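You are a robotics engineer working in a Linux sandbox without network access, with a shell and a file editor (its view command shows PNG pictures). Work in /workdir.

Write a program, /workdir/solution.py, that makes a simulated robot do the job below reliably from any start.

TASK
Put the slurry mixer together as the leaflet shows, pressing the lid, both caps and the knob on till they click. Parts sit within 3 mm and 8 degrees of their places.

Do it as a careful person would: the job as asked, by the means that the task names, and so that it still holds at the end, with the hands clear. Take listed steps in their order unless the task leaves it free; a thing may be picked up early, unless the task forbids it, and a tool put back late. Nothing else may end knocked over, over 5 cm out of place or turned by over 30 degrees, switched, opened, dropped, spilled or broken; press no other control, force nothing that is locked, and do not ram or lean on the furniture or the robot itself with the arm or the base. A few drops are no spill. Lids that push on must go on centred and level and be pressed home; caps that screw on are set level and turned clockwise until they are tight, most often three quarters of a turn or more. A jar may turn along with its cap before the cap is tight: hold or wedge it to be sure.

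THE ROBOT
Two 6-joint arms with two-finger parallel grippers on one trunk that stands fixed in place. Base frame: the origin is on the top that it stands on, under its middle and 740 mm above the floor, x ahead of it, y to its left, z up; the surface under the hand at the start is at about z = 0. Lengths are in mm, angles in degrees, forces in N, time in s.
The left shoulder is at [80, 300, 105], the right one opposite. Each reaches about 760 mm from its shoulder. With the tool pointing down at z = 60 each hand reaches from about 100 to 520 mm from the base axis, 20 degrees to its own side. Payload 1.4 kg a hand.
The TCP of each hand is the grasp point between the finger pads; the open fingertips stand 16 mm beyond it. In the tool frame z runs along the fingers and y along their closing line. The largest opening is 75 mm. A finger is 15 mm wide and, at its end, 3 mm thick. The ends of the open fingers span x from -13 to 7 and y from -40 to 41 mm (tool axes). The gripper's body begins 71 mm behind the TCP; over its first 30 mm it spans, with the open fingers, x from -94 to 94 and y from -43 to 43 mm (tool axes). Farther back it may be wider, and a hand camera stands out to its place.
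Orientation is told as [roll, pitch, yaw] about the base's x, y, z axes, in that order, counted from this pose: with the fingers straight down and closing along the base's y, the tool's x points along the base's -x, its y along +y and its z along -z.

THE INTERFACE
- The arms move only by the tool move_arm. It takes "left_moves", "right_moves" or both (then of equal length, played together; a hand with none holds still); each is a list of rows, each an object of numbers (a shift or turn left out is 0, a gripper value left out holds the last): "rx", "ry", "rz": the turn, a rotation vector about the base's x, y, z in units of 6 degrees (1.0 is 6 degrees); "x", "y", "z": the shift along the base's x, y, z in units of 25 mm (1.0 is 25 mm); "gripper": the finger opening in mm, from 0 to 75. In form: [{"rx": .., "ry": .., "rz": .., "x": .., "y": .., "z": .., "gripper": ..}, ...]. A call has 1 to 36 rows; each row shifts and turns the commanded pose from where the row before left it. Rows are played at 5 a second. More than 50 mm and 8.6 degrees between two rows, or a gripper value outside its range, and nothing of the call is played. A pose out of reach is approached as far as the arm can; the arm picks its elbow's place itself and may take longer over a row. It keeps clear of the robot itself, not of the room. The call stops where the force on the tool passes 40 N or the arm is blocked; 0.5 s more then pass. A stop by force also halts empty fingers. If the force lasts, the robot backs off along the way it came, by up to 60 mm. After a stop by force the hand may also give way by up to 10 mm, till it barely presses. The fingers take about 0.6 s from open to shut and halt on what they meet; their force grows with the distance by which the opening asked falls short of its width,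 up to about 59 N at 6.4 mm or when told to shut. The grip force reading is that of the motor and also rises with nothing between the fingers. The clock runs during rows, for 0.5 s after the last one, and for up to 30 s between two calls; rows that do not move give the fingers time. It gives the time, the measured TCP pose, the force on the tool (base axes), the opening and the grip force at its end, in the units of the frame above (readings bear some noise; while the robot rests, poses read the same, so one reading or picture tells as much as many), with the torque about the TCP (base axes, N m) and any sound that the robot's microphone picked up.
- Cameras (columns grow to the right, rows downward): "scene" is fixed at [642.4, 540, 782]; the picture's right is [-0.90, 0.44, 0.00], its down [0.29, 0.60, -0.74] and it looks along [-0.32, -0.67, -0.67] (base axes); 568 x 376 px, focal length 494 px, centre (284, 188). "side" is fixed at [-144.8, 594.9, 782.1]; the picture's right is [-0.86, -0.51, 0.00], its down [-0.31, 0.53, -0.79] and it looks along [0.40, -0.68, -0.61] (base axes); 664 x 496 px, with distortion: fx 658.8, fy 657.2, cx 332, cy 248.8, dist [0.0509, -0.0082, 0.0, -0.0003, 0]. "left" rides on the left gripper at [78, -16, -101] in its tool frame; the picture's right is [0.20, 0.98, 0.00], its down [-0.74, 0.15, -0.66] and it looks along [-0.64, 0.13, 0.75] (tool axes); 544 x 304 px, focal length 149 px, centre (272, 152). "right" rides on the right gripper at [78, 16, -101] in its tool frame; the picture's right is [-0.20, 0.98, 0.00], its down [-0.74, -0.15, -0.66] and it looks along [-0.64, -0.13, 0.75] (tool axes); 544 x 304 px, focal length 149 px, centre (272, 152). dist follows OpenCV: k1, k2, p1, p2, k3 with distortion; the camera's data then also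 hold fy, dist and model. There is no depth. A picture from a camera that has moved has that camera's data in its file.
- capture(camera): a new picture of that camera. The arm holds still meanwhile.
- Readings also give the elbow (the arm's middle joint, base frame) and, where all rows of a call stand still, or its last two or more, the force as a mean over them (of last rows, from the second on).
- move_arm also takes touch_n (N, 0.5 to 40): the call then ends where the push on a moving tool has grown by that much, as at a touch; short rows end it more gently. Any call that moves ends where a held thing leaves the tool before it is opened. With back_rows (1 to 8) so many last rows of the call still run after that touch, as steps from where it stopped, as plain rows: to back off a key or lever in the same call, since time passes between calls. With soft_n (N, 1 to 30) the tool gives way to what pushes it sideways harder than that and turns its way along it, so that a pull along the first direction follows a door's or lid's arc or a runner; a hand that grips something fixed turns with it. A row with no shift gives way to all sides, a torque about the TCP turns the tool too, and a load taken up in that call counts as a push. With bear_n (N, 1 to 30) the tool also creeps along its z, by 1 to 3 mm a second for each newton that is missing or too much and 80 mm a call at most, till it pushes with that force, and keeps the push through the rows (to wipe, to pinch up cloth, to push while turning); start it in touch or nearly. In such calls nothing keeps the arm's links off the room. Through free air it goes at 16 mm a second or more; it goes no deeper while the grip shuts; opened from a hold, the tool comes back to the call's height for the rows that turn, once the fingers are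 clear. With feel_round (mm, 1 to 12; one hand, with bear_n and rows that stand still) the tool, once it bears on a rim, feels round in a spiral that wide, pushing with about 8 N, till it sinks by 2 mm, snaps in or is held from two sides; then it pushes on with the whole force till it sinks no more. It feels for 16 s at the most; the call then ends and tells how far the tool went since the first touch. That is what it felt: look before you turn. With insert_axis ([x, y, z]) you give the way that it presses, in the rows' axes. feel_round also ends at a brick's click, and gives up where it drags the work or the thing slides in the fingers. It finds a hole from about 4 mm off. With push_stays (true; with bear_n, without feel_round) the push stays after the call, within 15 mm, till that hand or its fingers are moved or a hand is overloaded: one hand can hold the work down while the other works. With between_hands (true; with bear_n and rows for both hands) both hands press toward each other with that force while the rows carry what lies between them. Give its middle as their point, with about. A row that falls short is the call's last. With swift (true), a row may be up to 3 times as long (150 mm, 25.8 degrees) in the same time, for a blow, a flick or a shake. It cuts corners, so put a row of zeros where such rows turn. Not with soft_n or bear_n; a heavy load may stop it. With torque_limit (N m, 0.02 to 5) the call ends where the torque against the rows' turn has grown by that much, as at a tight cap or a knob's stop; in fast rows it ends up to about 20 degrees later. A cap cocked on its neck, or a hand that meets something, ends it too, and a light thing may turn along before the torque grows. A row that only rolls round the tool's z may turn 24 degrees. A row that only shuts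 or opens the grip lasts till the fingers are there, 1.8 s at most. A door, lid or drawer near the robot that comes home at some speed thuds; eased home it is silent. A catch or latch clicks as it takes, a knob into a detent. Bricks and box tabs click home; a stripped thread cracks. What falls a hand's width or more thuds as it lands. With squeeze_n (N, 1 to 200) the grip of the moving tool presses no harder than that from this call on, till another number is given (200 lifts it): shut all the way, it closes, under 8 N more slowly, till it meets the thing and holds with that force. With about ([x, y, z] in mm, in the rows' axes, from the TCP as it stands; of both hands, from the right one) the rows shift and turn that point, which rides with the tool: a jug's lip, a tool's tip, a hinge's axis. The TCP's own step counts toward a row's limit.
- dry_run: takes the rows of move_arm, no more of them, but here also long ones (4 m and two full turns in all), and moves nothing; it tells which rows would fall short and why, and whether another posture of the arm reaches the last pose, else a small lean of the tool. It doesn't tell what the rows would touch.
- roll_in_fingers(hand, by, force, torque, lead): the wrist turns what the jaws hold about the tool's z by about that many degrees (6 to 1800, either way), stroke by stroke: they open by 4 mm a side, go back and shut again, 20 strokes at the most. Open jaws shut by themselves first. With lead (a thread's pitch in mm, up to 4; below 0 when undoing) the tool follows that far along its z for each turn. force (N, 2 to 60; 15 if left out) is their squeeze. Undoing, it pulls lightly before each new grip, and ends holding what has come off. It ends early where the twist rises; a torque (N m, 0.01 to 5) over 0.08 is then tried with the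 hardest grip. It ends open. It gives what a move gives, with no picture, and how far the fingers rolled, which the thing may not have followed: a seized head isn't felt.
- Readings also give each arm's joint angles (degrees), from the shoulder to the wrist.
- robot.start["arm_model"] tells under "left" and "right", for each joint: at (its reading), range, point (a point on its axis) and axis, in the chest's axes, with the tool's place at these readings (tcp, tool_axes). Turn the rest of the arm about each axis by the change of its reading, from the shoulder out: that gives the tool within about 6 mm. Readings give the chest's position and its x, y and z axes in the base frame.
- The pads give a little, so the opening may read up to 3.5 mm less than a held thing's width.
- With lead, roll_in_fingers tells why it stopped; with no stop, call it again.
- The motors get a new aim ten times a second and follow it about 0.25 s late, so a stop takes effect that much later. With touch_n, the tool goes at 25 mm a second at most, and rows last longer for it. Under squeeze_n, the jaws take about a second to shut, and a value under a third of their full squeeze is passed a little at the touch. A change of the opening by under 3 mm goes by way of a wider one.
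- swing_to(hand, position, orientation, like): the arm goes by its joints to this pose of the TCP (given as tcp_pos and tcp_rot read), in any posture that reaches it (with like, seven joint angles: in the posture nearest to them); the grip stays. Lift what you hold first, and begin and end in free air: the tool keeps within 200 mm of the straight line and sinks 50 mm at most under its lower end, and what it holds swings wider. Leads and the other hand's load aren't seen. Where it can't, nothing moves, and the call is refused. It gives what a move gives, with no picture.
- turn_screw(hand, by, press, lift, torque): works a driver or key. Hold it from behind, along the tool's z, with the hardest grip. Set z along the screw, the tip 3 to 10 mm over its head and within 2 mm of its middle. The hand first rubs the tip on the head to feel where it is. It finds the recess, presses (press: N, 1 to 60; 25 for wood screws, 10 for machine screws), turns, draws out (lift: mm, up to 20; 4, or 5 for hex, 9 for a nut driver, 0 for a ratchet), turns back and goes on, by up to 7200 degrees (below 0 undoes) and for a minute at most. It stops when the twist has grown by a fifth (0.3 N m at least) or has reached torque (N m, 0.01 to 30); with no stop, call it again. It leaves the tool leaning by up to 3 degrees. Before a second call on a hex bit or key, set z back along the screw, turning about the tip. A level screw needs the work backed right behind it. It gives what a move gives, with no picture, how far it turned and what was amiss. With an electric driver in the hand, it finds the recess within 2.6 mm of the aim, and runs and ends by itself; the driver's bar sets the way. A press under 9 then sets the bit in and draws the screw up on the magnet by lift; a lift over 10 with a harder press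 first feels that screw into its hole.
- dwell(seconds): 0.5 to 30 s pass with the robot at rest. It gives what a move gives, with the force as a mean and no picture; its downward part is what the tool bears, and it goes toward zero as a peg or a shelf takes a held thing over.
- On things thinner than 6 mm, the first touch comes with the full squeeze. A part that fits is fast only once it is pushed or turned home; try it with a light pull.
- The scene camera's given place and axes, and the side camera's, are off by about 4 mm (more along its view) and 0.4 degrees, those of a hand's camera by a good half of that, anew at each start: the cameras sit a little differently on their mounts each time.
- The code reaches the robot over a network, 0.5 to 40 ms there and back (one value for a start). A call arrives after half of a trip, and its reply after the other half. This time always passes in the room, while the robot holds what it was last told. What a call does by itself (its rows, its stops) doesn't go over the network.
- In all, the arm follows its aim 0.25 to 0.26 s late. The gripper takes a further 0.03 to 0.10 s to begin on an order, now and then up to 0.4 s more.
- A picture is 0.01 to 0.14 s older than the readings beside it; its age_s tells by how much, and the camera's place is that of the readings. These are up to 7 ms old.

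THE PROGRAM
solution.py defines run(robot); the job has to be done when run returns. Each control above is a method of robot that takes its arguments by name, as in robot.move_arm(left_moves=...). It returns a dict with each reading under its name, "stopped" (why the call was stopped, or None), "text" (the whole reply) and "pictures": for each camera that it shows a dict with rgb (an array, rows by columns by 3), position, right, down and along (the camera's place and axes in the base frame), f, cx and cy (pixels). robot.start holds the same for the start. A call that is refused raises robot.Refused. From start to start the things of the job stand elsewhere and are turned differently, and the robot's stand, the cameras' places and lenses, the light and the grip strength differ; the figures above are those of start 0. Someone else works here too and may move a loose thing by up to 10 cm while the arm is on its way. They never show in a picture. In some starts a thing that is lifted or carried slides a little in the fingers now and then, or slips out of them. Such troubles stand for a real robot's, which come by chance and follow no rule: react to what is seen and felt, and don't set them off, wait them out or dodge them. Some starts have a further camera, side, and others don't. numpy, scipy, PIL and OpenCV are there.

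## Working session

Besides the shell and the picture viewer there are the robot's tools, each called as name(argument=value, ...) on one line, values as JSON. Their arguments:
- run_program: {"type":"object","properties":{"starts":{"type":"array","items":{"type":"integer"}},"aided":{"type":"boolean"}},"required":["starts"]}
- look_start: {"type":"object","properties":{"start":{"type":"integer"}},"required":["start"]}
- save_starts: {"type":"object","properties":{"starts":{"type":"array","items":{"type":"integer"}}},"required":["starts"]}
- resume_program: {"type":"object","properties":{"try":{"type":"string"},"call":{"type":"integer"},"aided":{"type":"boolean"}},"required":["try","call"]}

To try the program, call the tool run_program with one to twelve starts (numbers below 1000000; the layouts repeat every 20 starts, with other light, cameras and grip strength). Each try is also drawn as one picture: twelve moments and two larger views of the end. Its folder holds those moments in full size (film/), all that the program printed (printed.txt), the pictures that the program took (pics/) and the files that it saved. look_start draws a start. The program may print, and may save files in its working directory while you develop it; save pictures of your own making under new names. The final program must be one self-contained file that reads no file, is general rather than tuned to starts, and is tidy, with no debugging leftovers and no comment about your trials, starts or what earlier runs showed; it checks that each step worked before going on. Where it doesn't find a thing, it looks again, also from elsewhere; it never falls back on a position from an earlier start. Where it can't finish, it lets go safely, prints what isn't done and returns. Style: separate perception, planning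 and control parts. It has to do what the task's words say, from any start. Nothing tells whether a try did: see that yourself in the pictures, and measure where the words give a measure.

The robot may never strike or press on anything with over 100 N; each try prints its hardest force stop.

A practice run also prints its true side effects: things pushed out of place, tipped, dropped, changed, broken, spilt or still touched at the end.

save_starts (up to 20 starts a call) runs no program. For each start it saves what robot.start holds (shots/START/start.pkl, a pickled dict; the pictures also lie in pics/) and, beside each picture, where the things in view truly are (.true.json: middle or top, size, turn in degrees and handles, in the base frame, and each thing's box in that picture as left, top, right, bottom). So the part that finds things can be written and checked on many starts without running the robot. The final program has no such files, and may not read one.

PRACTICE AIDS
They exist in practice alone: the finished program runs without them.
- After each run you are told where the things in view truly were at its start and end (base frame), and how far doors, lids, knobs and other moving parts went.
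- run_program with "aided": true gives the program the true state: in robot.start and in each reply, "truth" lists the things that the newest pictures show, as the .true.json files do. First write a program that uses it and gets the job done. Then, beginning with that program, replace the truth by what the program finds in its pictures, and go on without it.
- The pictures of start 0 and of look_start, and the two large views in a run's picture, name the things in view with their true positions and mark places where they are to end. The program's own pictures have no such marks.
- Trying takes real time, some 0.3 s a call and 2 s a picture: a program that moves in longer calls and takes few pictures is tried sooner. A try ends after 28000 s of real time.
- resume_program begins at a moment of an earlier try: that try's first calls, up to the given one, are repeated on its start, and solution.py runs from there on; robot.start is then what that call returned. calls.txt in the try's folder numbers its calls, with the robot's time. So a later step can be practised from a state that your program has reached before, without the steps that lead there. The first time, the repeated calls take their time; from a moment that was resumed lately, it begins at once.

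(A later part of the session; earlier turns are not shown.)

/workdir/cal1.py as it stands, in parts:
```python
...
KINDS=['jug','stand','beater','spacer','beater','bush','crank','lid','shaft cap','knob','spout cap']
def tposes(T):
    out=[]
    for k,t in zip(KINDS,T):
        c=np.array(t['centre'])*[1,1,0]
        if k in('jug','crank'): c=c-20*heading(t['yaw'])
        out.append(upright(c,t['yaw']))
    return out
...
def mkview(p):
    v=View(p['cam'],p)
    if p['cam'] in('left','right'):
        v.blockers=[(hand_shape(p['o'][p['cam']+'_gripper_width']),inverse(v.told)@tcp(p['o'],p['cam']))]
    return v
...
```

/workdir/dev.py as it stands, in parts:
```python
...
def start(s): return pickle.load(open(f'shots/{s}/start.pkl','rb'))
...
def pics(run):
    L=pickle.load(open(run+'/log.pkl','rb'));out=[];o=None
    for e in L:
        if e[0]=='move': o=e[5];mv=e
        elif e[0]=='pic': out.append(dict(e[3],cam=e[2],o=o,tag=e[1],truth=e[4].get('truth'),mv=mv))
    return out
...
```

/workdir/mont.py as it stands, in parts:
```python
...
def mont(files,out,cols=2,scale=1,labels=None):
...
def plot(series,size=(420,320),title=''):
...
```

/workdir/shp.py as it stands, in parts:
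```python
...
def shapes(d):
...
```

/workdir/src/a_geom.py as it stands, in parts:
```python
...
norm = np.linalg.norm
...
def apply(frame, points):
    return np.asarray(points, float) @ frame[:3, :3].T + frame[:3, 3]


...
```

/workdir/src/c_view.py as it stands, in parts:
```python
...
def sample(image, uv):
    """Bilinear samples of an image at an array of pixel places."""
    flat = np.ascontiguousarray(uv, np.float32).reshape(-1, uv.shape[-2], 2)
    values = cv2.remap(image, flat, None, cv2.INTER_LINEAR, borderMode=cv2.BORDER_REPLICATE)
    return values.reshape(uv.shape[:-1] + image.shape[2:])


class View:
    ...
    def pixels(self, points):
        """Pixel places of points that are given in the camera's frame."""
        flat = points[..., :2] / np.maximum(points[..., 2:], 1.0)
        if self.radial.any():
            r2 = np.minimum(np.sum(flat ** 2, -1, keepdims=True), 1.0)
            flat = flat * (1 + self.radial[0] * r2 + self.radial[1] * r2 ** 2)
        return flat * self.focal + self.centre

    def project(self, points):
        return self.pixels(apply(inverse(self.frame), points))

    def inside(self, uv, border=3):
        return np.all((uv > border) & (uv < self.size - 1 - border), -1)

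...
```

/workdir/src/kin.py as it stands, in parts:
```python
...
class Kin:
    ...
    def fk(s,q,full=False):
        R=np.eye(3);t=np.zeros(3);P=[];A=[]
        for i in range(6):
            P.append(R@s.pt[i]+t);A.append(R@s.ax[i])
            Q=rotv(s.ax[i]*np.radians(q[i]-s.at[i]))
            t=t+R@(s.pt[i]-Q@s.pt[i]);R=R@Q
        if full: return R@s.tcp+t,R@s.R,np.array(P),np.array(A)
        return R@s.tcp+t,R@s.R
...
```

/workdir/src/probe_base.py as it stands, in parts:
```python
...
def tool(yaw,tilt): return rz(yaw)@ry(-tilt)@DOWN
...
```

View /workdir/v/a.png

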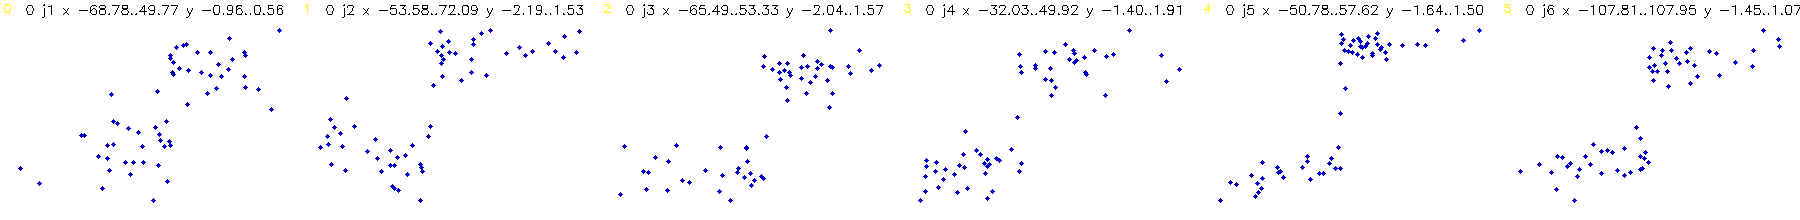

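```bash
cd /workdir && cat > t8.py <<'E'
from cal1 import *
S=shapes(json.load(open('v/D.json')))
pts={'jug':(7,0,23),'stand':(18,0,21),'beater':(0,0,20),'spacer':(6.3,0,11),'bush':(8.5,0,22.6),'crank':(25,0,6.8),'lid':(30,0,11.4),'shaft cap':(0,0,12),'knob':(0,0,20),'spout cap':(0,0,12)}
for s in (0,3,7,13):
    P=[p for p in pics(f'runs/005_start{s}') if p['cam'] in('left','right')];R=pickle.load(open(f'v/fit{s}.pkl','rb'))
    L=pickle.load(open(f'runs/005_start{s}/log.pkl','rb'))
    print([l[55:] for e in L if e[0]=='move' for l in e[5]['text'].split('\n') if 'out of reach' in l][:3])
    for cam in ('right','left'):
        C={};W=[]
        for p,r in zip(P,R):
            if not r or r['q']<.5 or p['cam']!=cam: continue
            v=mkview(p);v.frame=r['frame'];F=tposes(p['truth'])
            g=np.mgrid[100:480:10,-340:80:10,0:1].reshape(3,-1).T;uv=v.project(g);ok=v.inside(uv)&(uv[:,1]<120)
            if ok.sum()<150: continue
            w=np.median(sample(v.rgb,uv[ok]),0);W.append(w)
            for k,f in zip(KINDS,F):
                X=apply(f,pts[k]);uv=v.project(X)
                if v.inside(uv) and uv[1]<118 and norm(X-v.frame[:3,3])<350:
                    c=sample(v.rgb,uv[None])[0]/w
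                    C.setdefault(k,[]).append(cv2.cvtColor(c[None,None].astype('f4'),cv2.COLOR_RGB2HSV)[0,0])
        print(s,cam,'table',np.percentile(W,[5,50,95],axis=0).round().tolist())
        if cam=='right':
          for k in pts:
            if k in C: print('   %-10s'%k,len(C[k]),*np.percentile(C[k],[10,50,90],axis=0).T)
E
python3 t8.py
```

```text
[]
0 right table [[106.0, 103.0, 90.0], [129.0, 129.0, 114.0], [153.0, 150.0, 134.0]]
   jug        14 [ 30.82 302.   357.93] [0.01 0.03 0.06] [1.15 1.42 1.55]
   stand      8 [23.82 31.06 33.59] [0.35 0.39 0.46] [1.41 1.69 1.83]
   beater     18 [  5.63 146.69 339.9 ] [0.06 0.1  0.18] [0.16 0.25 0.54]
   spacer     3 [38.44 42.12 43.93] [0.59 0.68 0.73] [1.4  1.44 1.55]
   bush       22 [ 56.99 289.36 347.  ] [0.02 0.04 0.09] [1.41 1.74 1.97]
   crank      26 [ 19.03 273.8  339.82] [0.03 0.05 0.14] [0.88 1.13 1.51]
   lid        21 [170.01 178.11 179.75] [0.5  0.57 0.63] [0.55 0.81 1.04]
   shaft cap  10 [ 13.14  25.84 350.38] [0.07 0.09 0.18] [0.21 0.33 0.37]
   knob       9 [16.28 19.36 20.59] [0.51 0.65 0.76] [1.24 1.58 1.77]
   spout cap  4 [221.68 222.31 222.45] [0.67 0.67 0.68] [0.84 1.16 1.34]
0 left table [[117.0, 117.0, 103.0], [130.0, 129.0, 114.0], [153.0, 148.0, 133.0]]
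["an: row 23 (row 23: the arm would meet the robot's body; short by 7.0 mm and 3.0 degrees)", 'an: row 10 (row 10: joint 4 at its end (1 is at the shoulder); short by 6.0 mm and 2.0 degrees)', 'an: row 2 (row 2: joint 4 at its end (1 is at the shoulder); short by 10.0 mm and 3.0 degrees)']
3 right table [[130.0, 125.0, 109.0], [151.0, 143.0, 126.0], [182.0, 176.0, 158.0]]
   jug        21 [ 34.19 220.11 264.61] [0.01 0.03 0.17] [0.3  1.35 1.65]
   stand      10 [31.8  33.99 35.72] [0.37 0.39 0.42] [1.26 1.54 1.56]
   beater     12 [ 30.71 275.33 335.06] [0.03 0.06 0.2 ] [0.18 0.36 0.6 ]
   spacer     25 [41.26 43.6  46.52] [0.44 0.54 0.68] [1.28 1.43 1.59]
   bush       35 [  4.13 220.98 323.57] [0.03 0.05 0.09] [1.42 1.57 1.86]
   crank      22 [220.38 237.87 277.  ] [0.04 0.07 0.15] [0.81 1.32 1.76]
   lid        22 [171.97 178.21 180.5 ] [0.56 0.6  0.61] [0.42 0.94 1.19]
   shaft cap  10 [  8.36 335.13 346.6 ] [0.04 0.06 0.08] [0.3  0.37 0.39]
   knob       16 [17.89 19.33 20.57] [0.56 0.6  0.63] [1.2  1.54 1.72]
   spout cap  34 [222.25 223.14 224.76] [0.52 0.56 0.61] [1.01 1.31 1.46]
3 left table [[148.0, 142.0, 125.0], [163.0, 155.0, 139.0], [187.0, 176.0, 159.0]]
["an: row 15 (row 15: the arm would meet the robot's body; short by 9.0 mm and 1.0 degrees)", 'an: row 18 (row 18: joint 4 at its end (1 is at the shoulder); short by 6.0 mm and 2.0 degrees)', "an: row 8 (row 8: the arm would meet the robot's body; short by 2.0 mm and 5.0 degrees)"]
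7 right table [[133.0, 125.0, 105.0], [162.0, 150.0, 128.0], [196.0, 182.0, 159.0]]
   jug        8 [ 70.32 173.44 214.88] [0.01 0.02 0.07] [0.48 1.15 1.45]
   stand      4 [32.53 33.74 35.01] [0.36 0.42 0.42] [1.04 1.09 1.6 ]
   beater     9 [ 13.92  35.07 331.2 ] [0.03 0.09 0.16] [0.18 0.24 0.36]
   spacer     13 [38.18 40.94 42.32] [0.67 0.68 0.79] [0.76 1.14 1.45]
   bush       11 [ 10.36  38.38 350.82] [0.01 0.04 0.1 ] [0.88 1.27 1.42]
   crank      8 [234.54 338.25 350.82] [0.02 0.04 0.07] [0.81 0.83 1.51]
   lid        12 [174.89 177.31 178.54] [0.49 0.56 0.62] [0.65 0.83 0.93]
   shaft cap  10 [241.25 325.52 351.12] [0.04 0.05 0.06] [0.4  0.51 0.57]
   knob       11 [18.49 19.69 21.31] [0.58 0.67 0.76] [1.32 1.43 1.55]
   spout cap  8 [ 28.16 220.52 258.22] [0.08 0.35 0.64] [0.36 1.23 1.85]
7 left table [[148.0, 147.0, 129.0], [165.0, 161.0, 144.0], [177.0, 174.0, 157.0]]
["an: row 6 (row 6: the arm would meet the robot's body; short by 10.0 mm and 3.0 degrees)", 'an: row 27 (row 27: joint 4 at its end (1 is at the shoulder); short by 11.0 mm and 0.0 degrees)', 'an: row 16 (row 16: joint 4 at its end (1 is at the shoulder); short by 5.0 mm and 5.0 degrees)']
13 right table [[172.0, 169.0, 148.0], [183.0, 179.0, 160.0], [191.0, 187.0, 164.0]]
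   stand      2 [31.95 33.16 34.37] [0.36 0.36 0.36] [1.   1.12 1.23]
   beater     7 [ 18.55  30.29 344.16] [0.04 0.07 0.13] [0.17 0.23 0.42]
   bush       4 [ 84.38 224.   229.64] [0.05 0.08 0.11] [1.17 1.39 1.42]
   crank      1 [232.86 232.86 232.86] [0.08 0.08 0.08] [1.54 1.54 1.54]
   lid        1 [175.13 175.13 175.13] [0.61 0.61 0.61] [0.59 0.59 0.59]
   shaft cap  2 [241.37 271.8  302.22] [0.04 0.05 0.06] [0.56 0.58 0.61]
   knob       1 [19.04 19.04 19.04] [0.83 0.83 0.83] [0.86 0.86 0.86]
   spout cap  2 [220.63 221.58 222.52] [0.54 0.57 0.6 ] [0.66 0.94 1.22]
13 left table [[158.0, 155.0, 132.0], [183.0, 175.0, 150.0], [200.0, 191.0, 164.0]]
```

```bash
cd /workdir && cat > t9.py <<'E'
from dev import *
L=pickle.load(open('runs/006_start9/log.pkl','rb'));K=Kin(start(9),'right')
D=[(e[1],e[2]['text']) for e in L if e[0]=='dry']
def seg(x,a,b):
    t=np.clip((x-a)@(b-a)/((b-a)@(b-a)),0,1);return np.linalg.norm(x-a-t[...,None]*(b-a),axis=-1),t
F=[];Y=[]
def feat(q):
    p,R,P,A=K.fk(q,True)
    cam=p+R@[85,17,-109];rails=p+np.array([(x,y,-78) for x in(-94,-40,10) for y in(-43,0,43)])@R.T
    fing=p+np.array([(0,0,14),(10,20,-55),(10,-20,-55),(-40,20,-40),(-40,-20,-40)])@R.T
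    b0=np.array([60,-300,0.]);b1=np.array([60,-300,110.])
    return [seg(cam,P[1],P[2])[0],seg(cam,P[1],P[2])[1],seg(cam,b0,b1)[0],seg(rails,P[1],P[2])[0].min(),seg(fing,b0,b1)[0].min(),np.hypot(*np.r_[rails,[cam],[P[4]+(P[4]-P[5])*1.0]][:,:2].T).min(),*p]
for q,t in D:
    F.append(feat(q));Y.append(0 if 'every row' in t else 2 if 'another posture' in t else 1)
F=np.array(F);Y=np.array(Y)
ims=[]
for a,b in [(0,3),(0,1),(3,4),(0,5)]:
    ims.append(plot([(F[Y==k,a].clip(0,160),F[Y==k,b].clip(0,160),0) for k in range(3)],(700,500),f'{a} {b}'))
mont(ims,'v/a.png',2)
print(F[(Y==1)&(F[:,0]>75)&(F[:,3]>55)].round())
print(np.sort(F[Y==0,0])[:10],np.sort(F[Y==0,3])[:10],np.sort(F[Y==0,4])[:10],np.sort(F[Y==0,5])[:10])
for s in (3,7,13):
    L=pickle.load(open(f'runs/005_start{s}/log.pkl','rb'))
    e=[e for e in L if e[0]=='move' and 'out of reach' in e[5]['text']][0]
    import re;n=int(re.search(r'row (\d+)',e[5]['text']).group(1));print(e[6][n-1],np.round(feat(e[6][n-1])))
E
python3 t9.py
```

```text
[[ 178.    1.  236.  163.  211.    3.   98.  -78.   90.]
 [ 108.    0.  106.  105.  140.  208.  209. -187.   15.]
 [ 151.    0.  164.   68.  112.  125.   62. -170.   15.]
 [ 144.    0.  155.   58.   97.  126.   63. -180.   50.]
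 [ 182.    0.  233.  187.  235.   21.  117.  -58.   50.]
 [ 163.    0.  198.  160.  198.   20.  111.  -93.   15.]
 [ 108.    0.  184.  176.  188.   10.   62. -106.   50.]
 [  88.    0.   89.   69.  106.  302.  206. -284.   15.]
 [  78.    0.   96.   80.  109.   68.   70. -180.   15.]
 [  80.    0.   99.  111.  138.   15.   61. -149.   15.]
 [ 125.    0.  138.   79.  117.   62.  150. -193.   15.]
 [ 204.    1.  304.  230.  315.   27.   94.   25.   33.]
 [ 288.    0.  310.  213.  259.   28.  100.  -23.   93.]
 [ 275.    0.  295.  258.  307.   45.  175.   30.   67.]
 [ 204.    1.  277.  207.  271.    6.  127.  -22.   76.]
 [ 266.    0.  283.  286.  329.   31.  123.   67.   23.]
 [ 243.    0.  273.  200.  243.   13.  115.  -40.   55.]
 [ 224.    0.  268.  204.  254.   20.   88.  -28.   65.]
 [ 233.    0.  278.  201.  248.   17.  120.  -36.   74.]
 [ 245.    0.  277.  217.  263.   23.  128.  -25.   28.]]
[55.41 59.28 60.47 60.76 61.97 62.51 64.35 64.98 66.63 67.04] [44.7  46.48 49.67 54.47 55.64 56.13 56.13 56.89 58.34 59.03] [64.23 66.52 68.41 69.02 71.65 72.2  78.47 82.38 82.98 83.38] [ 9.46 24.3  26.55 29.64 30.64 33.09 35.76 39.94 40.49 43.5 ]
[  9.52 -49.24 140.84  54.78  68.18 -30.22] [  53.    0.   63.  105.  130.  273.  217. -232.  112.]
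[ -1.18 -36.05 137.79  60.82  80.64 -28.61] [  62.    0.   75.   98.  121.  319.  212. -297.   85.]
[ 34.86 -26.74 137.82  54.86  87.58 -10.34] [  53.    0.   70.  122.  142.  242.  198. -205.   65.]
```

View /workdir/v/a.png

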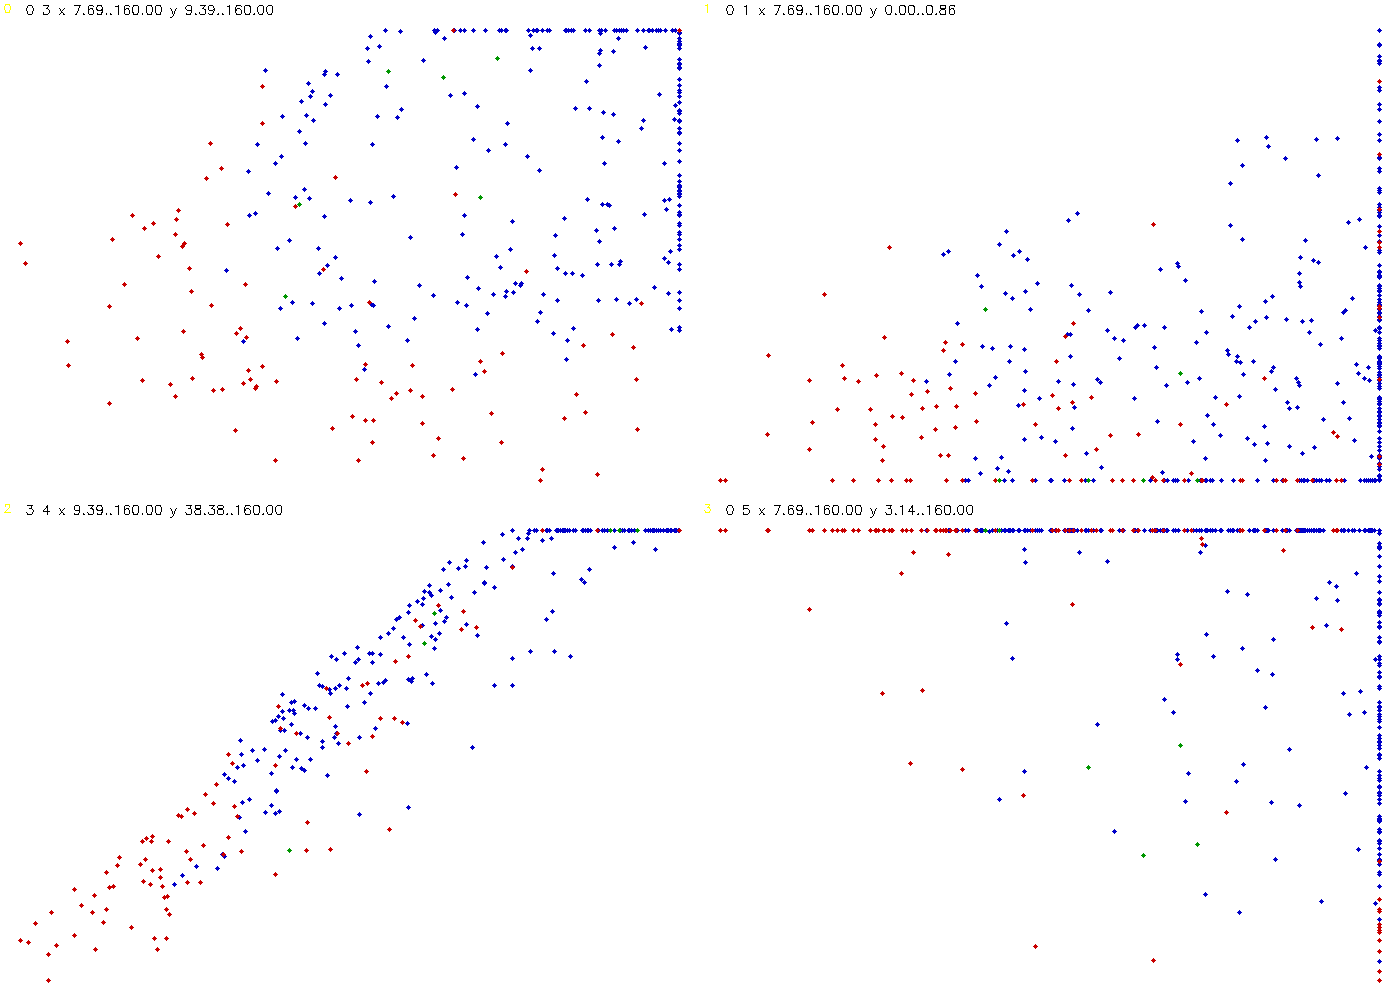

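```bash
cd /workdir && mkdir -p old m && cp src/a_geom.py src/b_shapes.py src/c_view.py old/ && cat > m/a_geom.py <<'E'
"""Puts the slurry mixer together.

The right hand fetches and fits the parts while the left hand's camera watches from the side.
The arms' readings are off by millimetres, so the program first measures those errors on the
parts themselves, and it lines up and checks every step by sight.
"""

import itertools
from collections import namedtuple

import cv2
import numpy as np
from scipy.spatial import ConvexHull
from scipy.spatial.distance import cdist
from scipy.spatial.transform import Rotation


class Setback(Exception):
    """A step did not work out, and has to be looked at and tried again."""


# ======================================================================
# Geometry. Poses are 4 x 4 matrices, lengths are mm, angles degrees.
# ======================================================================

UP = np.array([0.0, 0.0, 1.0])
FINGERS_DOWN = np.diag([-1.0, 1.0, -1.0])
norm = np.linalg.norm


def unit(v):
    return v / (norm(v, axis=-1, keepdims=True) + 1e-12)


def wrap(angle, period=360.0):
    return (angle + period / 2) % period - period / 2


def bearing(v):
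    return np.degrees(np.arctan2(v[..., 1], v[..., 0]))


def heading(angle):
    angle = np.radians(angle)
    return np.stack([np.cos(angle), np.sin(angle), 0 * angle], -1)


def rot(vector):
    """Rotation matrices of rotation vectors."""
    vector = np.radians(np.asarray(vector, float))
    if vector.ndim == 1:
        return cv2.Rodrigues(vector)[0]
    return Rotation.from_rotvec(vector.reshape(-1, 3)).as_matrix().reshape(vector.shape + (3,))


def pose(position=(0, 0, 0), rotation=np.eye(3)):
    result = np.zeros(np.broadcast_shapes(np.shape(position)[:-1], rotation.shape[:-2]) + (4, 4))
    result[..., :3, :3], result[..., :3, 3], result[..., 3, 3] = rotation, position, 1
    return result


def upright(position, yaw=0.0):
    return pose(position, rot(np.multiply.outer(yaw, UP)))


def hand_pose(position, yaw, tilt):
    """Fingers closing on a level line, and pointing ahead by tilt from straight down."""
    return upright(position, yaw) @ pose(rotation=rot(np.multiply.outer(tilt, [0, -1, 0])) @ FINGERS_DOWN)


def inverse(frame):
    return np.linalg.inv(frame)


def apply(frame, points):
    points = np.asarray(points, float)
    shift = frame[..., :3, 3] if points.ndim == 1 else frame[..., None, :3, 3]
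    return points @ np.swapaxes(frame[..., :3, :3], -1, -2) + shift


def twist(six):
    """Pose made of a shift and a rotation vector."""
    six = np.asarray(six, float)
    return pose(six[..., :3], rot(six[..., 3:]))


def difference(start, end):
    """The shift and the rotation vector, in base axes, that lead from one pose to another."""
    turn = Rotation.from_matrix(end[..., :3, :3] @ np.swapaxes(start[..., :3, :3], -1, -2))
    return np.concatenate([end[..., :3, 3] - start[..., :3, 3], np.degrees(turn.as_rotvec())], -1)


def between(start, end, shares):
    steps = np.multiply.outer(shares, difference(start, end))
    return pose(start[:3, 3] + steps[..., :3], rot(steps[..., 3:]) @ start[:3, :3])


def shifted(frame, by):
    return pose(frame[..., :3, 3] + by, frame[..., :3, :3])


def raised(frame, by):
    return shifted(frame, np.multiply.outer(by, UP))


def yaw_of(frame):
    return bearing(frame[..., :3, 0])


def lean_of(frame):
    return np.degrees(np.arccos(np.clip(frame[..., 2, 2], -1, 1)))


E
cat > m/b_shapes.py <<'E'
# ======================================================================
# Models: the parts
# ======================================================================

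class Shape:
    """A rigid thing's edges, the convex solids that hide what lies behind it, and its bulk.

    An edge sample is a point, a direction and a radius. With a radius it stands for
    the outline of a round bar about that point, which depends on the point of view.
    """

    def __init__(self):
        self.samples = np.zeros((0, 7))
        self.solids = []
        self.tubes = []

    def _add(self, points, directions, radius=0.0):
        directions = np.broadcast_to(unit(np.asarray(directions, float)), points.shape)
        rows = np.c_[points, directions, np.full(len(points), radius)]
        self.samples = np.r_[self.samples, rows]
        return self

    def circle(self, radius, z, at=(0, 0), arc=(0, 360)):
        count = int(np.radians(arc[1] - arc[0]) * min(radius / 2.4, 10)) + 1
        angles = arc[0] + (np.arange(count) + 0.5) / count * (arc[1] - arc[0])
        return self._add(radius * heading(angles) + (*at, z), heading(angles + 90))

    def line(self, start, end, radius=0.0):
        start, end = np.array(start, float), np.array(end, float)
        count = int(np.clip(norm(end - start) / 2.2, 1, 24))
        points = start + np.outer((np.arange(count) + 0.8) / (count + 0.6), end - start)
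        for r in (radius, -radius) if radius else (0.0,):
            self._add(points, end - start, r)
        return self

    def square(self, side, z):
        corners = side / np.sqrt(2) * heading(np.arange(45, 360, 90)) + z * UP
        for k in range(4):
            self.line(corners[k - 1], corners[k])
        return self

    def solid(self, corners):
        corners = np.array(corners, float)
        planes = np.unique(ConvexHull(corners).equations.round(4), axis=0)
        middle = corners.mean(0)
        self.solids.append((planes, middle, norm(corners - middle, axis=1).max(), corners))
        return self

    def prism(self, outline, low, high):
        return self.solid(np.r_[outline + low * UP, outline + high * UP])

    def bulk(self, radius, low, high, at=(0, 0), bore=-1e3):
        self.tubes.append((*at, bore, radius, low, high))
        return self

    def drum(self, radius, low, high, at=(0, 0)):
        self.circle(radius, low, at).circle(radius, high, at).line((*at, low), (*at, high), radius)
        self.prism(radius * heading(np.arange(0, 360, 15)) + (*at, 0), low, high)
        return self.bulk(radius, low, high, at)

    def corners(self):
        return np.concatenate([solid[3] for solid in self.solids])

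    def edges_from(self, eye):
        """Points and directions of all edges for an eye at this place in the shape's frame."""
        points, along, radius = self.samples[:, :3], self.samples[:, 3:6], self.samples[:, 6:]
        across = eye - points
        across = across - along * np.sum(across * along, 1, keepdims=True)
        sine = np.minimum(abs(radius) / (norm(across, axis=1, keepdims=True) + 1e-9), 1.0)
        across = unit(across)
        offset = abs(radius) * sine * across + radius * np.sqrt(1 - sine ** 2) * np.cross(along, across)
        return points + offset, along, sine[:, 0] < 0.95

    def hides(self, points, eye, margin):
        """Which points lie behind a solid, grown by margin. All in the shape's frame."""
        hidden = np.zeros(len(points), bool)
        rays = unit(points - eye)
        for planes, middle, reach, _ in self.solids:
            miss = norm(middle - eye) ** 2 - (rays @ (middle - eye)) ** 2
            near = np.flatnonzero(~hidden & (miss < (reach + 3) ** 2))
            if not len(near):
                continue
            at_point = points[near] @ planes[:, :3].T + planes[:, 3] - margin
            slope = (planes[:, :3] @ eye + planes[:, 3] - margin) - at_point
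            crossing = -at_point / np.where(abs(slope) < 1e-9, 1e-9, slope)
            enters = np.where(slope <= -1e-9, crossing, 0.0).max(1).clip(0)
            leaves = np.where(slope > -1e-9, crossing, 1.0).min(1).clip(max=1)
            hidden[near] = enters < leaves
        return hidden

    def distance(self, points):
        """How far points in the shape's frame are from its bulk; below zero inside."""
        nearest = np.inf
        for x, y, bore, radius, low, high in self.tubes:
            out = np.hypot(points[..., 0] - x, points[..., 1] - y)
            out = np.maximum(out - radius, bore - out)
            over = np.maximum(points[..., 2] - high, low - points[..., 2])
            gap = np.hypot(out.clip(0), over.clip(0)) + np.maximum(out, over).clip(max=0)
            nearest = np.minimum(nearest, gap)
        return nearest


SQUARE_HOLE = 8.5
SHAFT_FOOT, SHAFT_TOP = -18.0, 135.0       # from the underside of its collar
SPOUT, CRANK_PIN = (0.0, -34.0), (42.0, 0.0)


def jug_shape():
    jug = Shape().circle(47.8, 0.8).circle(44.5, 3.0).circle(47.4, 110.0).circle(44.5, 110.0)
    jug.line((0, 0, 8), (0, 0, 108), 47.4).prism(47 * heading(np.arange(0, 360, 15)), 0.8, 3.0)
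    jug.drum(10.1, 3.0, 23.7).circle(4.5, 23.7).bulk(48, 0, 110, bore=44.5)
    jug.line((79.4, 0, 42), (79.4, 0, 84), 5.6)
    for z in (26.4, 96.6):
        jug.line((52, 0, z), (68, 0, z), 5.6)
    for x in (55, 67, 79):
        jug.bulk(8, 20, 103, (x, 0))
    return jug.prism(6 * heading(np.arange(0, 360, 45)) + (79.4, 0, 0), 30, 93)


def shaft_shape():
    shaft = Shape().drum(4.0, SHAFT_FOOT + 0.6, 0.3).drum(8.6, 0.3, 4.2)
    bar = 4 * np.sqrt(2) * heading(np.arange(45, 360, 90))
    tip = 0.45 * bar + SHAFT_TOP * UP
    for corner, end in zip(bar, tip):
        shoulder = corner + (SHAFT_TOP - 4) * UP
        shaft.line(corner + 5 * UP, corner + 90 * UP).line(corner + 90 * UP, shoulder).line(shoulder, end)
    shaft.solid(np.r_[bar + 4 * UP, bar + (SHAFT_TOP - 4) * UP, tip])
    return shaft.square(3.6, SHAFT_TOP).bulk(5.5, 0, SHAFT_TOP)


def beater_shape():
    beater = Shape().drum(8.5, 0.8, 29.8).square(SQUARE_HOLE, 29.8)
    bend = [(26.3 + 7.75 * x, 9.5 + 7.75 * z) for x, z, _ in heading(np.arange(-90, 91, 30))]
    loop = [(10, 2.0), *bend, (10, 17.0)]
    for arm in heading(np.arange(0, 360, 90)):
        for (r0, z0), (r1, z1) in zip(loop, loop[1:]):
            beater.line(r0 * arm + z0 * UP, r1 * arm + z1 * UP, 1.8)
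        for r in (14, 23, 33):
            beater.bulk(2 + r / 16, 0, 18.5, r * arm[:2])
    return beater


def crank_shape():
    crank = Shape().drum(10.7, 0.8, 12.0).square(SQUARE_HOLE, 12.0).drum(2.8, 7.5, 24.0, CRANK_PIN)
    for z in (0.8, 7.5):
        crank.line((10, 7, z), (43.3, 7, z)).line((10, -7, z), (43.3, -7, z))
        crank.circle(7, z, (43.3, 0), (-90, 90))
    for x in (16, 25, 34, 43):
        crank.bulk(7.5, 0, 7.5, (x, 0))
    end = 7 * heading(np.arange(-90, 91, 30)) + (43.3, 0, 0)
    return crank.prism(np.r_[end, [(0, 7, 0), (0, -7, 0)]], 0.8, 7.5)


def lid_shape():
    lid = Shape().drum(48.6, 6.6, 12.2).drum(14.0, 12.2, 24.9).circle(9.3, 24.9)
    return lid.drum(6.4, 12.2, 18.7, SPOUT).circle(4.6, 18.7, SPOUT).bulk(44.5, 0, 7)


# Ranges of hue, saturation and brightness, with the table's colour taken as white.
Paint = namedtuple("Paint", "hue saturation brightness")
ANY_HUE = (0, 360)
BLACK = Paint(ANY_HUE, (0, 0.35), (0, 0.68))
WHITE = Paint(ANY_HUE, (0, 0.2), (0.75, 9))
METAL = Paint(ANY_HUE, (0, 0.25), (0.45, 9))
WOOD = Paint((22, 40), (0.25, 0.62), (0.55, 9))
TEAL = Paint((160, 195), (0.35, 1), (0.25, 9))
BLUE = Paint((208, 238), (0.35, 1), (0.3, 9))
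ORANGE = Paint((8, 26), (0.48, 1), (0.5, 9))
YELLOW = Paint((35, 54), (0.42, 1), (0.45, 9))

# core: points that show the paint from any side. period: the turn after which it looks the same.
# waist: the lowest and highest place to hold it by, and its width there.
Kind = namedtuple("Kind", "name shape paint core period height waist")


def ring(radius, z):
    return radius * heading(np.arange(0, 360, 45)) + z * UP


JUG = Kind("jug", jug_shape(), WHITE, ring(7, 20), 360, 110, None)
STAND = Kind("shaft stand", Shape().drum(27.9, 0.8, 21.5), WOOD, ring(20, 15), 0, 22, None)
SHAFT = Kind("shaft", shaft_shape(), METAL, np.outer(range(10, 130, 15), UP), 90, 135, (100, 135, 8))
BEATER = Kind("beater", beater_shape(), BLACK, ring(4, 18), 90, 30, (17, 30, 17))
SPACER = Kind("spacer", Shape().drum(8.7, 0.8, 11.8).square(SQUARE_HOLE, 11.8),
              YELLOW, ring(6, 5), 90, 12, (0, 12, 17))
LID = Kind("lid", lid_shape(), TEAL, ring(25, 10), 360, 26, (12, 26, 28))
SPOUT_CAP = Kind("spout cap", Shape().drum(10.35, 0.8, 14.2), BLUE, ring(5, 8), 0, 15, (0, 15, 21))
BUSH = Kind("bush", Shape().drum(8.85, 0.8, 14.0).drum(12.3, 14.0, 23.4).square(SQUARE_HOLE, 23.4),
            WHITE, ring(8.5, 20), 90, 24, (12.5, 24, 24))
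CRANK = Kind("crank", crank_shape(), METAL, ring(3, 4) + (25, 0, 0), 360, 24, (0, 12, 21))
SHAFT_CAP = Kind("shaft cap", Shape().drum(10.15, 0.8, 14.1), BLACK, ring(5, 8), 0, 15, (0, 15, 21))
KNOB = Kind("knob", Shape().drum(10.6, 0.8, 26.4), ORANGE, ring(5, 14), 0, 28, (8, 28, 22))


E
cat > m/c_build.py <<'E'
# ======================================================================
# Models: the robot
# ======================================================================

JOINTS = [0, 1, 3, 4, 5, 6]     # the readings list a seventh joint that these arms do not have
# Cuts through a finger in the tool's frame: z, least x, greatest x, thickness.
FINGER = np.array([(16, -3, 6, 2.5), (-8, -23, 8, 7), (-36, -45, 10, 18), (-50, -62, 11, 23),
                   (-63, -75, 12, 23)], float)


def hand_shape(opening):
    """What a hand hides from a camera."""
    hand = Shape()
    for side, cuts in itertools.product((1, -1), (FINGER[:2], FINGER[1:])):
        hand.solid([(x, side * (opening / 2 + y), z)
                    for z, back, front, thick in cuts for x in (back, front) for y in (0, thick)])
    hand.solid(list(itertools.product((-94, 12), (-43, 43), (-92, -63))))
    return hand.prism(30 * heading(np.arange(0, 360, 30)) - (44, 0, 0), -140, -92)


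def hand_balls(opening, lens):
    """Balls (x, y, z, radius) in the tool's frame that fill a hand and its camera."""
    balls = []
    for z in (14, 10, 5, -1, -8, -17, -27, -39, -53):
        back, front, thick = (np.interp(-z, -FINGER[:, 0], FINGER[:, k]) for k in (1, 2, 3))
        r = max(thick / 2, 2)
        for x, side in itertools.product(np.linspace(back + r, front - r, 5), (1, -1)):
            balls.append((x, side * (opening / 2 + r), z, r + 0.3))
    balls += [(x, y, -77, 17) for x in (-80, -54, -28, -2) for y in (-30, 0, 30)]
    balls += [(-44, 0, z, 32) for z in (-110, -140, -175)]
    camera = lens + (7, 0, -8)
    balls += [(*(camera + share * ((-44, 0, -128) - camera)), 8) for share in (0.2, 0.35, 0.5, 0.65)]
    return np.array(balls + [(*camera, 18)], float)


class Kinematics:
    """An arm as its motors see it. Joint angles and poses may come in stacks."""

    SQUARE = np.array([0, 0, 90, 90, 90, 0.0])      # upper arm upright, forearm level, fingers down

    def __init__(self, start, side):
        model, chest = start["arm_model"][side], np.round(start["chest position"])
        self.limits = np.array(model["range"], float)[JOINTS]
        self.zero = np.array(model["at"])[JOINTS]
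        self.points = np.array(model["point"])[JOINTS] + chest
        self.axes = unit(np.array(model["axis"])[JOINTS])
        square = self.links(self.SQUARE)
        self.zero = self.SQUARE
        self.tool = pose(apply(square[5], model["tcp"] + chest), FINGERS_DOWN)
        self.axes = np.array([link[:3, :3] @ axis for link, axis in zip(square, self.axes)]).round()
        self.points = np.array([apply(link, point) for link, point in zip(square, self.points)]).round()
        self.points[4:] = (*self.points[3, :2], self.points[4, 2])
        self.foot = self.points[0] * (1, 1, 0)

    def links(self, q):
        """How each of the six links has moved from the reference posture."""
        turns = rot((np.asarray(q, float) - self.zero)[..., None] * self.axes)
        links = pose(self.points - np.einsum("...jab,jb->...ja", turns, self.points), turns)
        for j in range(1, 6):
            links[..., j, :, :] = links[..., j - 1, :, :] @ links[..., j, :, :]
        return links

    def forward(self, q):
        return self.links(q)[..., 5, :, :] @ self.tool

    def backward(self, tool):
        """Joint angles with the elbow up; not a number where the pose is out of reach."""
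        shoulder, elbow, fore, wrist = self.points[1:5] - self.foot
        at = apply(tool, apply(inverse(self.tool), self.points[4])) - self.foot
        swing = bearing(at)
        m = rot(np.multiply.outer(-swing, UP)) @ tool[..., :3, :3] @ FINGERS_DOWN
        pitch = np.arctan2(m[..., 0, 2], m[..., 2, 2])
        lean, roll = -np.arcsin(m[..., 1, 2].clip(-1, 1)), np.arctan2(m[..., 1, 0], m[..., 1, 1])
        out = norm(at[..., :2], axis=-1) - shoulder[0] + norm(fore - wrist) * np.sin(pitch)
        up = at[..., 2] - shoulder[2] + norm(fore - wrist) * np.cos(pitch)
        a, b, c = norm(elbow - shoulder), norm(fore - elbow), np.hypot(out, up)
        with np.errstate(invalid="ignore"):
            lift = np.arctan2(out, up) - np.arccos((a * a + c * c - b * b) / (2 * a * c))
            bend = np.arccos((c * c - a * a - b * b) / (2 * a * b)) - np.arccos((fore - elbow)[2] / b)
        turns = np.stack([np.radians(swing), lift, bend, pitch - lift - bend, lean, roll], -1)
        return self.zero + np.degrees(turns) * self.axes.sum(1)

    def room(self, q):
        """Degrees to the nearest joint limit."""
        room = np.minimum(q - self.limits[:, 0], self.limits[:, 1] - q).min(-1)
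        return np.nan_to_num(room, nan=-99.0)

    def levers(self, q, point):
        """How a point that rides on the hand moves with each joint, in mm per radian."""
        links = self.links(q)
        return np.array([np.cross(link[:3, :3] @ axis, point - apply(link, at))
                         for link, axis, at in zip(links, self.axes, self.points)])


class Unknown:
    """Numbers to be estimated, each expected within its sigma of zero."""

    def __init__(self, sigma):
        self.sigma = np.maximum(np.array(sigma, float), 1e-3)
        self.value = np.zeros(len(self.sigma))


class ArmModel:
    """Where an arm truly is, given its readings and what pictures have told of their errors."""

    def __init__(self, start, side):
        self.side = side
        self.kinematics = Kinematics(start, side)
        self.base_error = Unknown([7, 7, 7, 1.3, 1.3, 1.3])
        self.joint_error = Unknown([1.5] * 6)
        self.sag = Unknown([0.5] * 3)
        self.mount_error = Unknown([2, 2, 2, 0.3, 0.3, 0.3])
        self.errors = [self.base_error, self.joint_error, self.sag, self.mount_error]
        self.posture = None
        self.read(start)
        self.mount = inverse(self.kinematics.forward(self.q)) @ camera_pose(start["pictures"][side])

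    @property
    def q(self):
        return self.posture.q

    @property
    def opening(self):
        return self.posture.opening

    def read(self, reply):
        turn = Rotation.from_euler("xyz", reply[self.side + "_tcp_rot"], degrees=True).as_matrix()
        q = self.kinematics.backward(pose(reply[self.side + "_tcp_pos"], turn @ FINGERS_DOWN))
        self.posture = Posture(self, q, reply[self.side + "_gripper_width"])

    def read_picture(self, picture):
        q = self.kinematics.backward(camera_pose(picture) @ inverse(self.mount))
        self.posture = Posture(self, q, self.opening)

    def frame(self):
        return self.posture.frame()

    def unknowns(self):
        return self.posture.unknowns()

    def _base(self):
        foot = pose(self.kinematics.foot)
        return foot @ twist(self.base_error.value) @ inverse(foot)

    def _slip(self, q):
        """True minus read joint angles: a fixed part, and the give under the links' weight."""
        pitch = np.radians(np.cumsum((q - Kinematics.SQUARE)[..., 1:4], -1))
        hand = -0.4 * np.sin(pitch[..., 2])
        fore = hand + np.cos(pitch[..., 1] - 0.24)
        slip = np.zeros(np.shape(q)) + self.joint_error.value
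        slip[..., 1:4] += np.stack([fore + 1.6 * np.sin(pitch[..., 0]), fore, 3 * hand], -1) * self.sag.value
        return slip

    def links(self, q):
        return self._base() @ self.kinematics.links(q + self._slip(q))

    def pose_at(self, q):
        return self.links(q)[..., 5, :, :] @ self.kinematics.tool

    def joints_for(self, tool):
        q = self.kinematics.backward(inverse(self._base()) @ tool)
        return q - self._slip(q - self._slip(q))


class Posture:
    """A hand at one moment. The joints have some play that the readings do not show."""

    def __init__(self, arm, q, opening):
        self.arm, self.q, self.opening = arm, q, opening
        self.play = Unknown([0.15, 0.04, 0.05, 0.1, 0.15, 0.1])

    def frame(self):
        return self.arm.pose_at(self.q + self.play.value)

    def unknowns(self):
        return self.arm.errors + [self.play]


def camera_pose(picture):
    axes = np.array([picture[k] for k in ("right", "down", "along")], float).T
    return pose(picture["position"], Rotation.from_matrix(axes).as_matrix())


E
cat > m/d_view.py <<'E'
# ======================================================================
# Perception: pictures, and fitting shapes to their edges
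# ======================================================================

WORK_AREA = np.array([(30.0, -520.0), (570.0, 230.0)])      # corners of the table part that is searched


class Thing:
    """A part and its pose: origin, then a small unknown shift, then the way it lies there."""

    def __init__(self, kind):
        self.kind, self.shape = kind, kind.shape
        self.put(np.eye(4), np.zeros(6))

    def put(self, origin, sigma, parent=None, lie=np.eye(4)):
        self.origin, self.shift, self.parent, self.lie = origin, Unknown(sigma), parent, lie
        return self

    def loosen(self, sigma):
        """Take the present estimate as the expected pose, from which it may have moved by sigma."""
        return self.put(self.origin @ twist(self.shift.value), sigma, self.parent, self.lie)

    def local(self, shift=None):
        return self.origin @ twist(self.shift.value if shift is None else shift) @ self.lie

    def frame(self, shift=None):
        return self.parent.frame() @ self.local(shift) if self.parent else self.local(shift)

    def unknowns(self):
        return [self.shift] + (self.parent.unknowns() if self.parent else [])

    @property
    def position(self):
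        return self.frame()[:3, 3]


def on_table(shift, turn):
    return [shift, shift, 0, 0, 0, turn]


def sample(image, uv):
    """Bilinear samples of an image at an array of pixel places; zero outside it."""
    if not uv.size:
        return np.zeros(uv.shape[:-1] + image.shape[2:], np.float32)
    flat = np.ascontiguousarray(uv, np.float32).reshape(-1, uv.shape[-2], 2)
    return cv2.remap(image, flat, None, cv2.INTER_LINEAR).reshape(uv.shape[:-1] + image.shape[2:])


def slopes(rgb):
    smooth = cv2.GaussianBlur(rgb, (0, 0), 0.5)
    return cv2.Scharr(smooth, cv2.CV_32F, 1, 0) / 32, cv2.Scharr(smooth, cv2.CV_32F, 0, 1) / 32


def grain_of(slope_x, slope_y, faint):
    """Edge directions as double-angle vectors: of length one on clear edges, zero on plain ground."""
    mean = np.full((1, 3), 1 / 3)
    xx, yy, xy = (cv2.transform(p, mean) for p in (slope_x ** 2, slope_y ** 2, slope_x * slope_y))
    return np.dstack([xx - yy, 2 * xy]) / (xx + yy + faint ** 2)[..., None]


def doubled(normals):
    x, y = normals[..., 0], normals[..., 1]
    return np.stack([x * x - y * y, 2 * x * y], -1)


class View:
    """One picture of a hand's camera."""

    def __init__(self, arm, picture, other_arm):
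        arm.read_picture(picture)
        self.arm, self.posture = arm, arm.posture
        self.hands = [(hand_shape(a.opening), a.posture) for a in (arm, other_arm)]
        self.rgb = np.asarray(picture["rgb"]).astype(np.float32)
        self.size = np.array(self.rgb.shape[1::-1])
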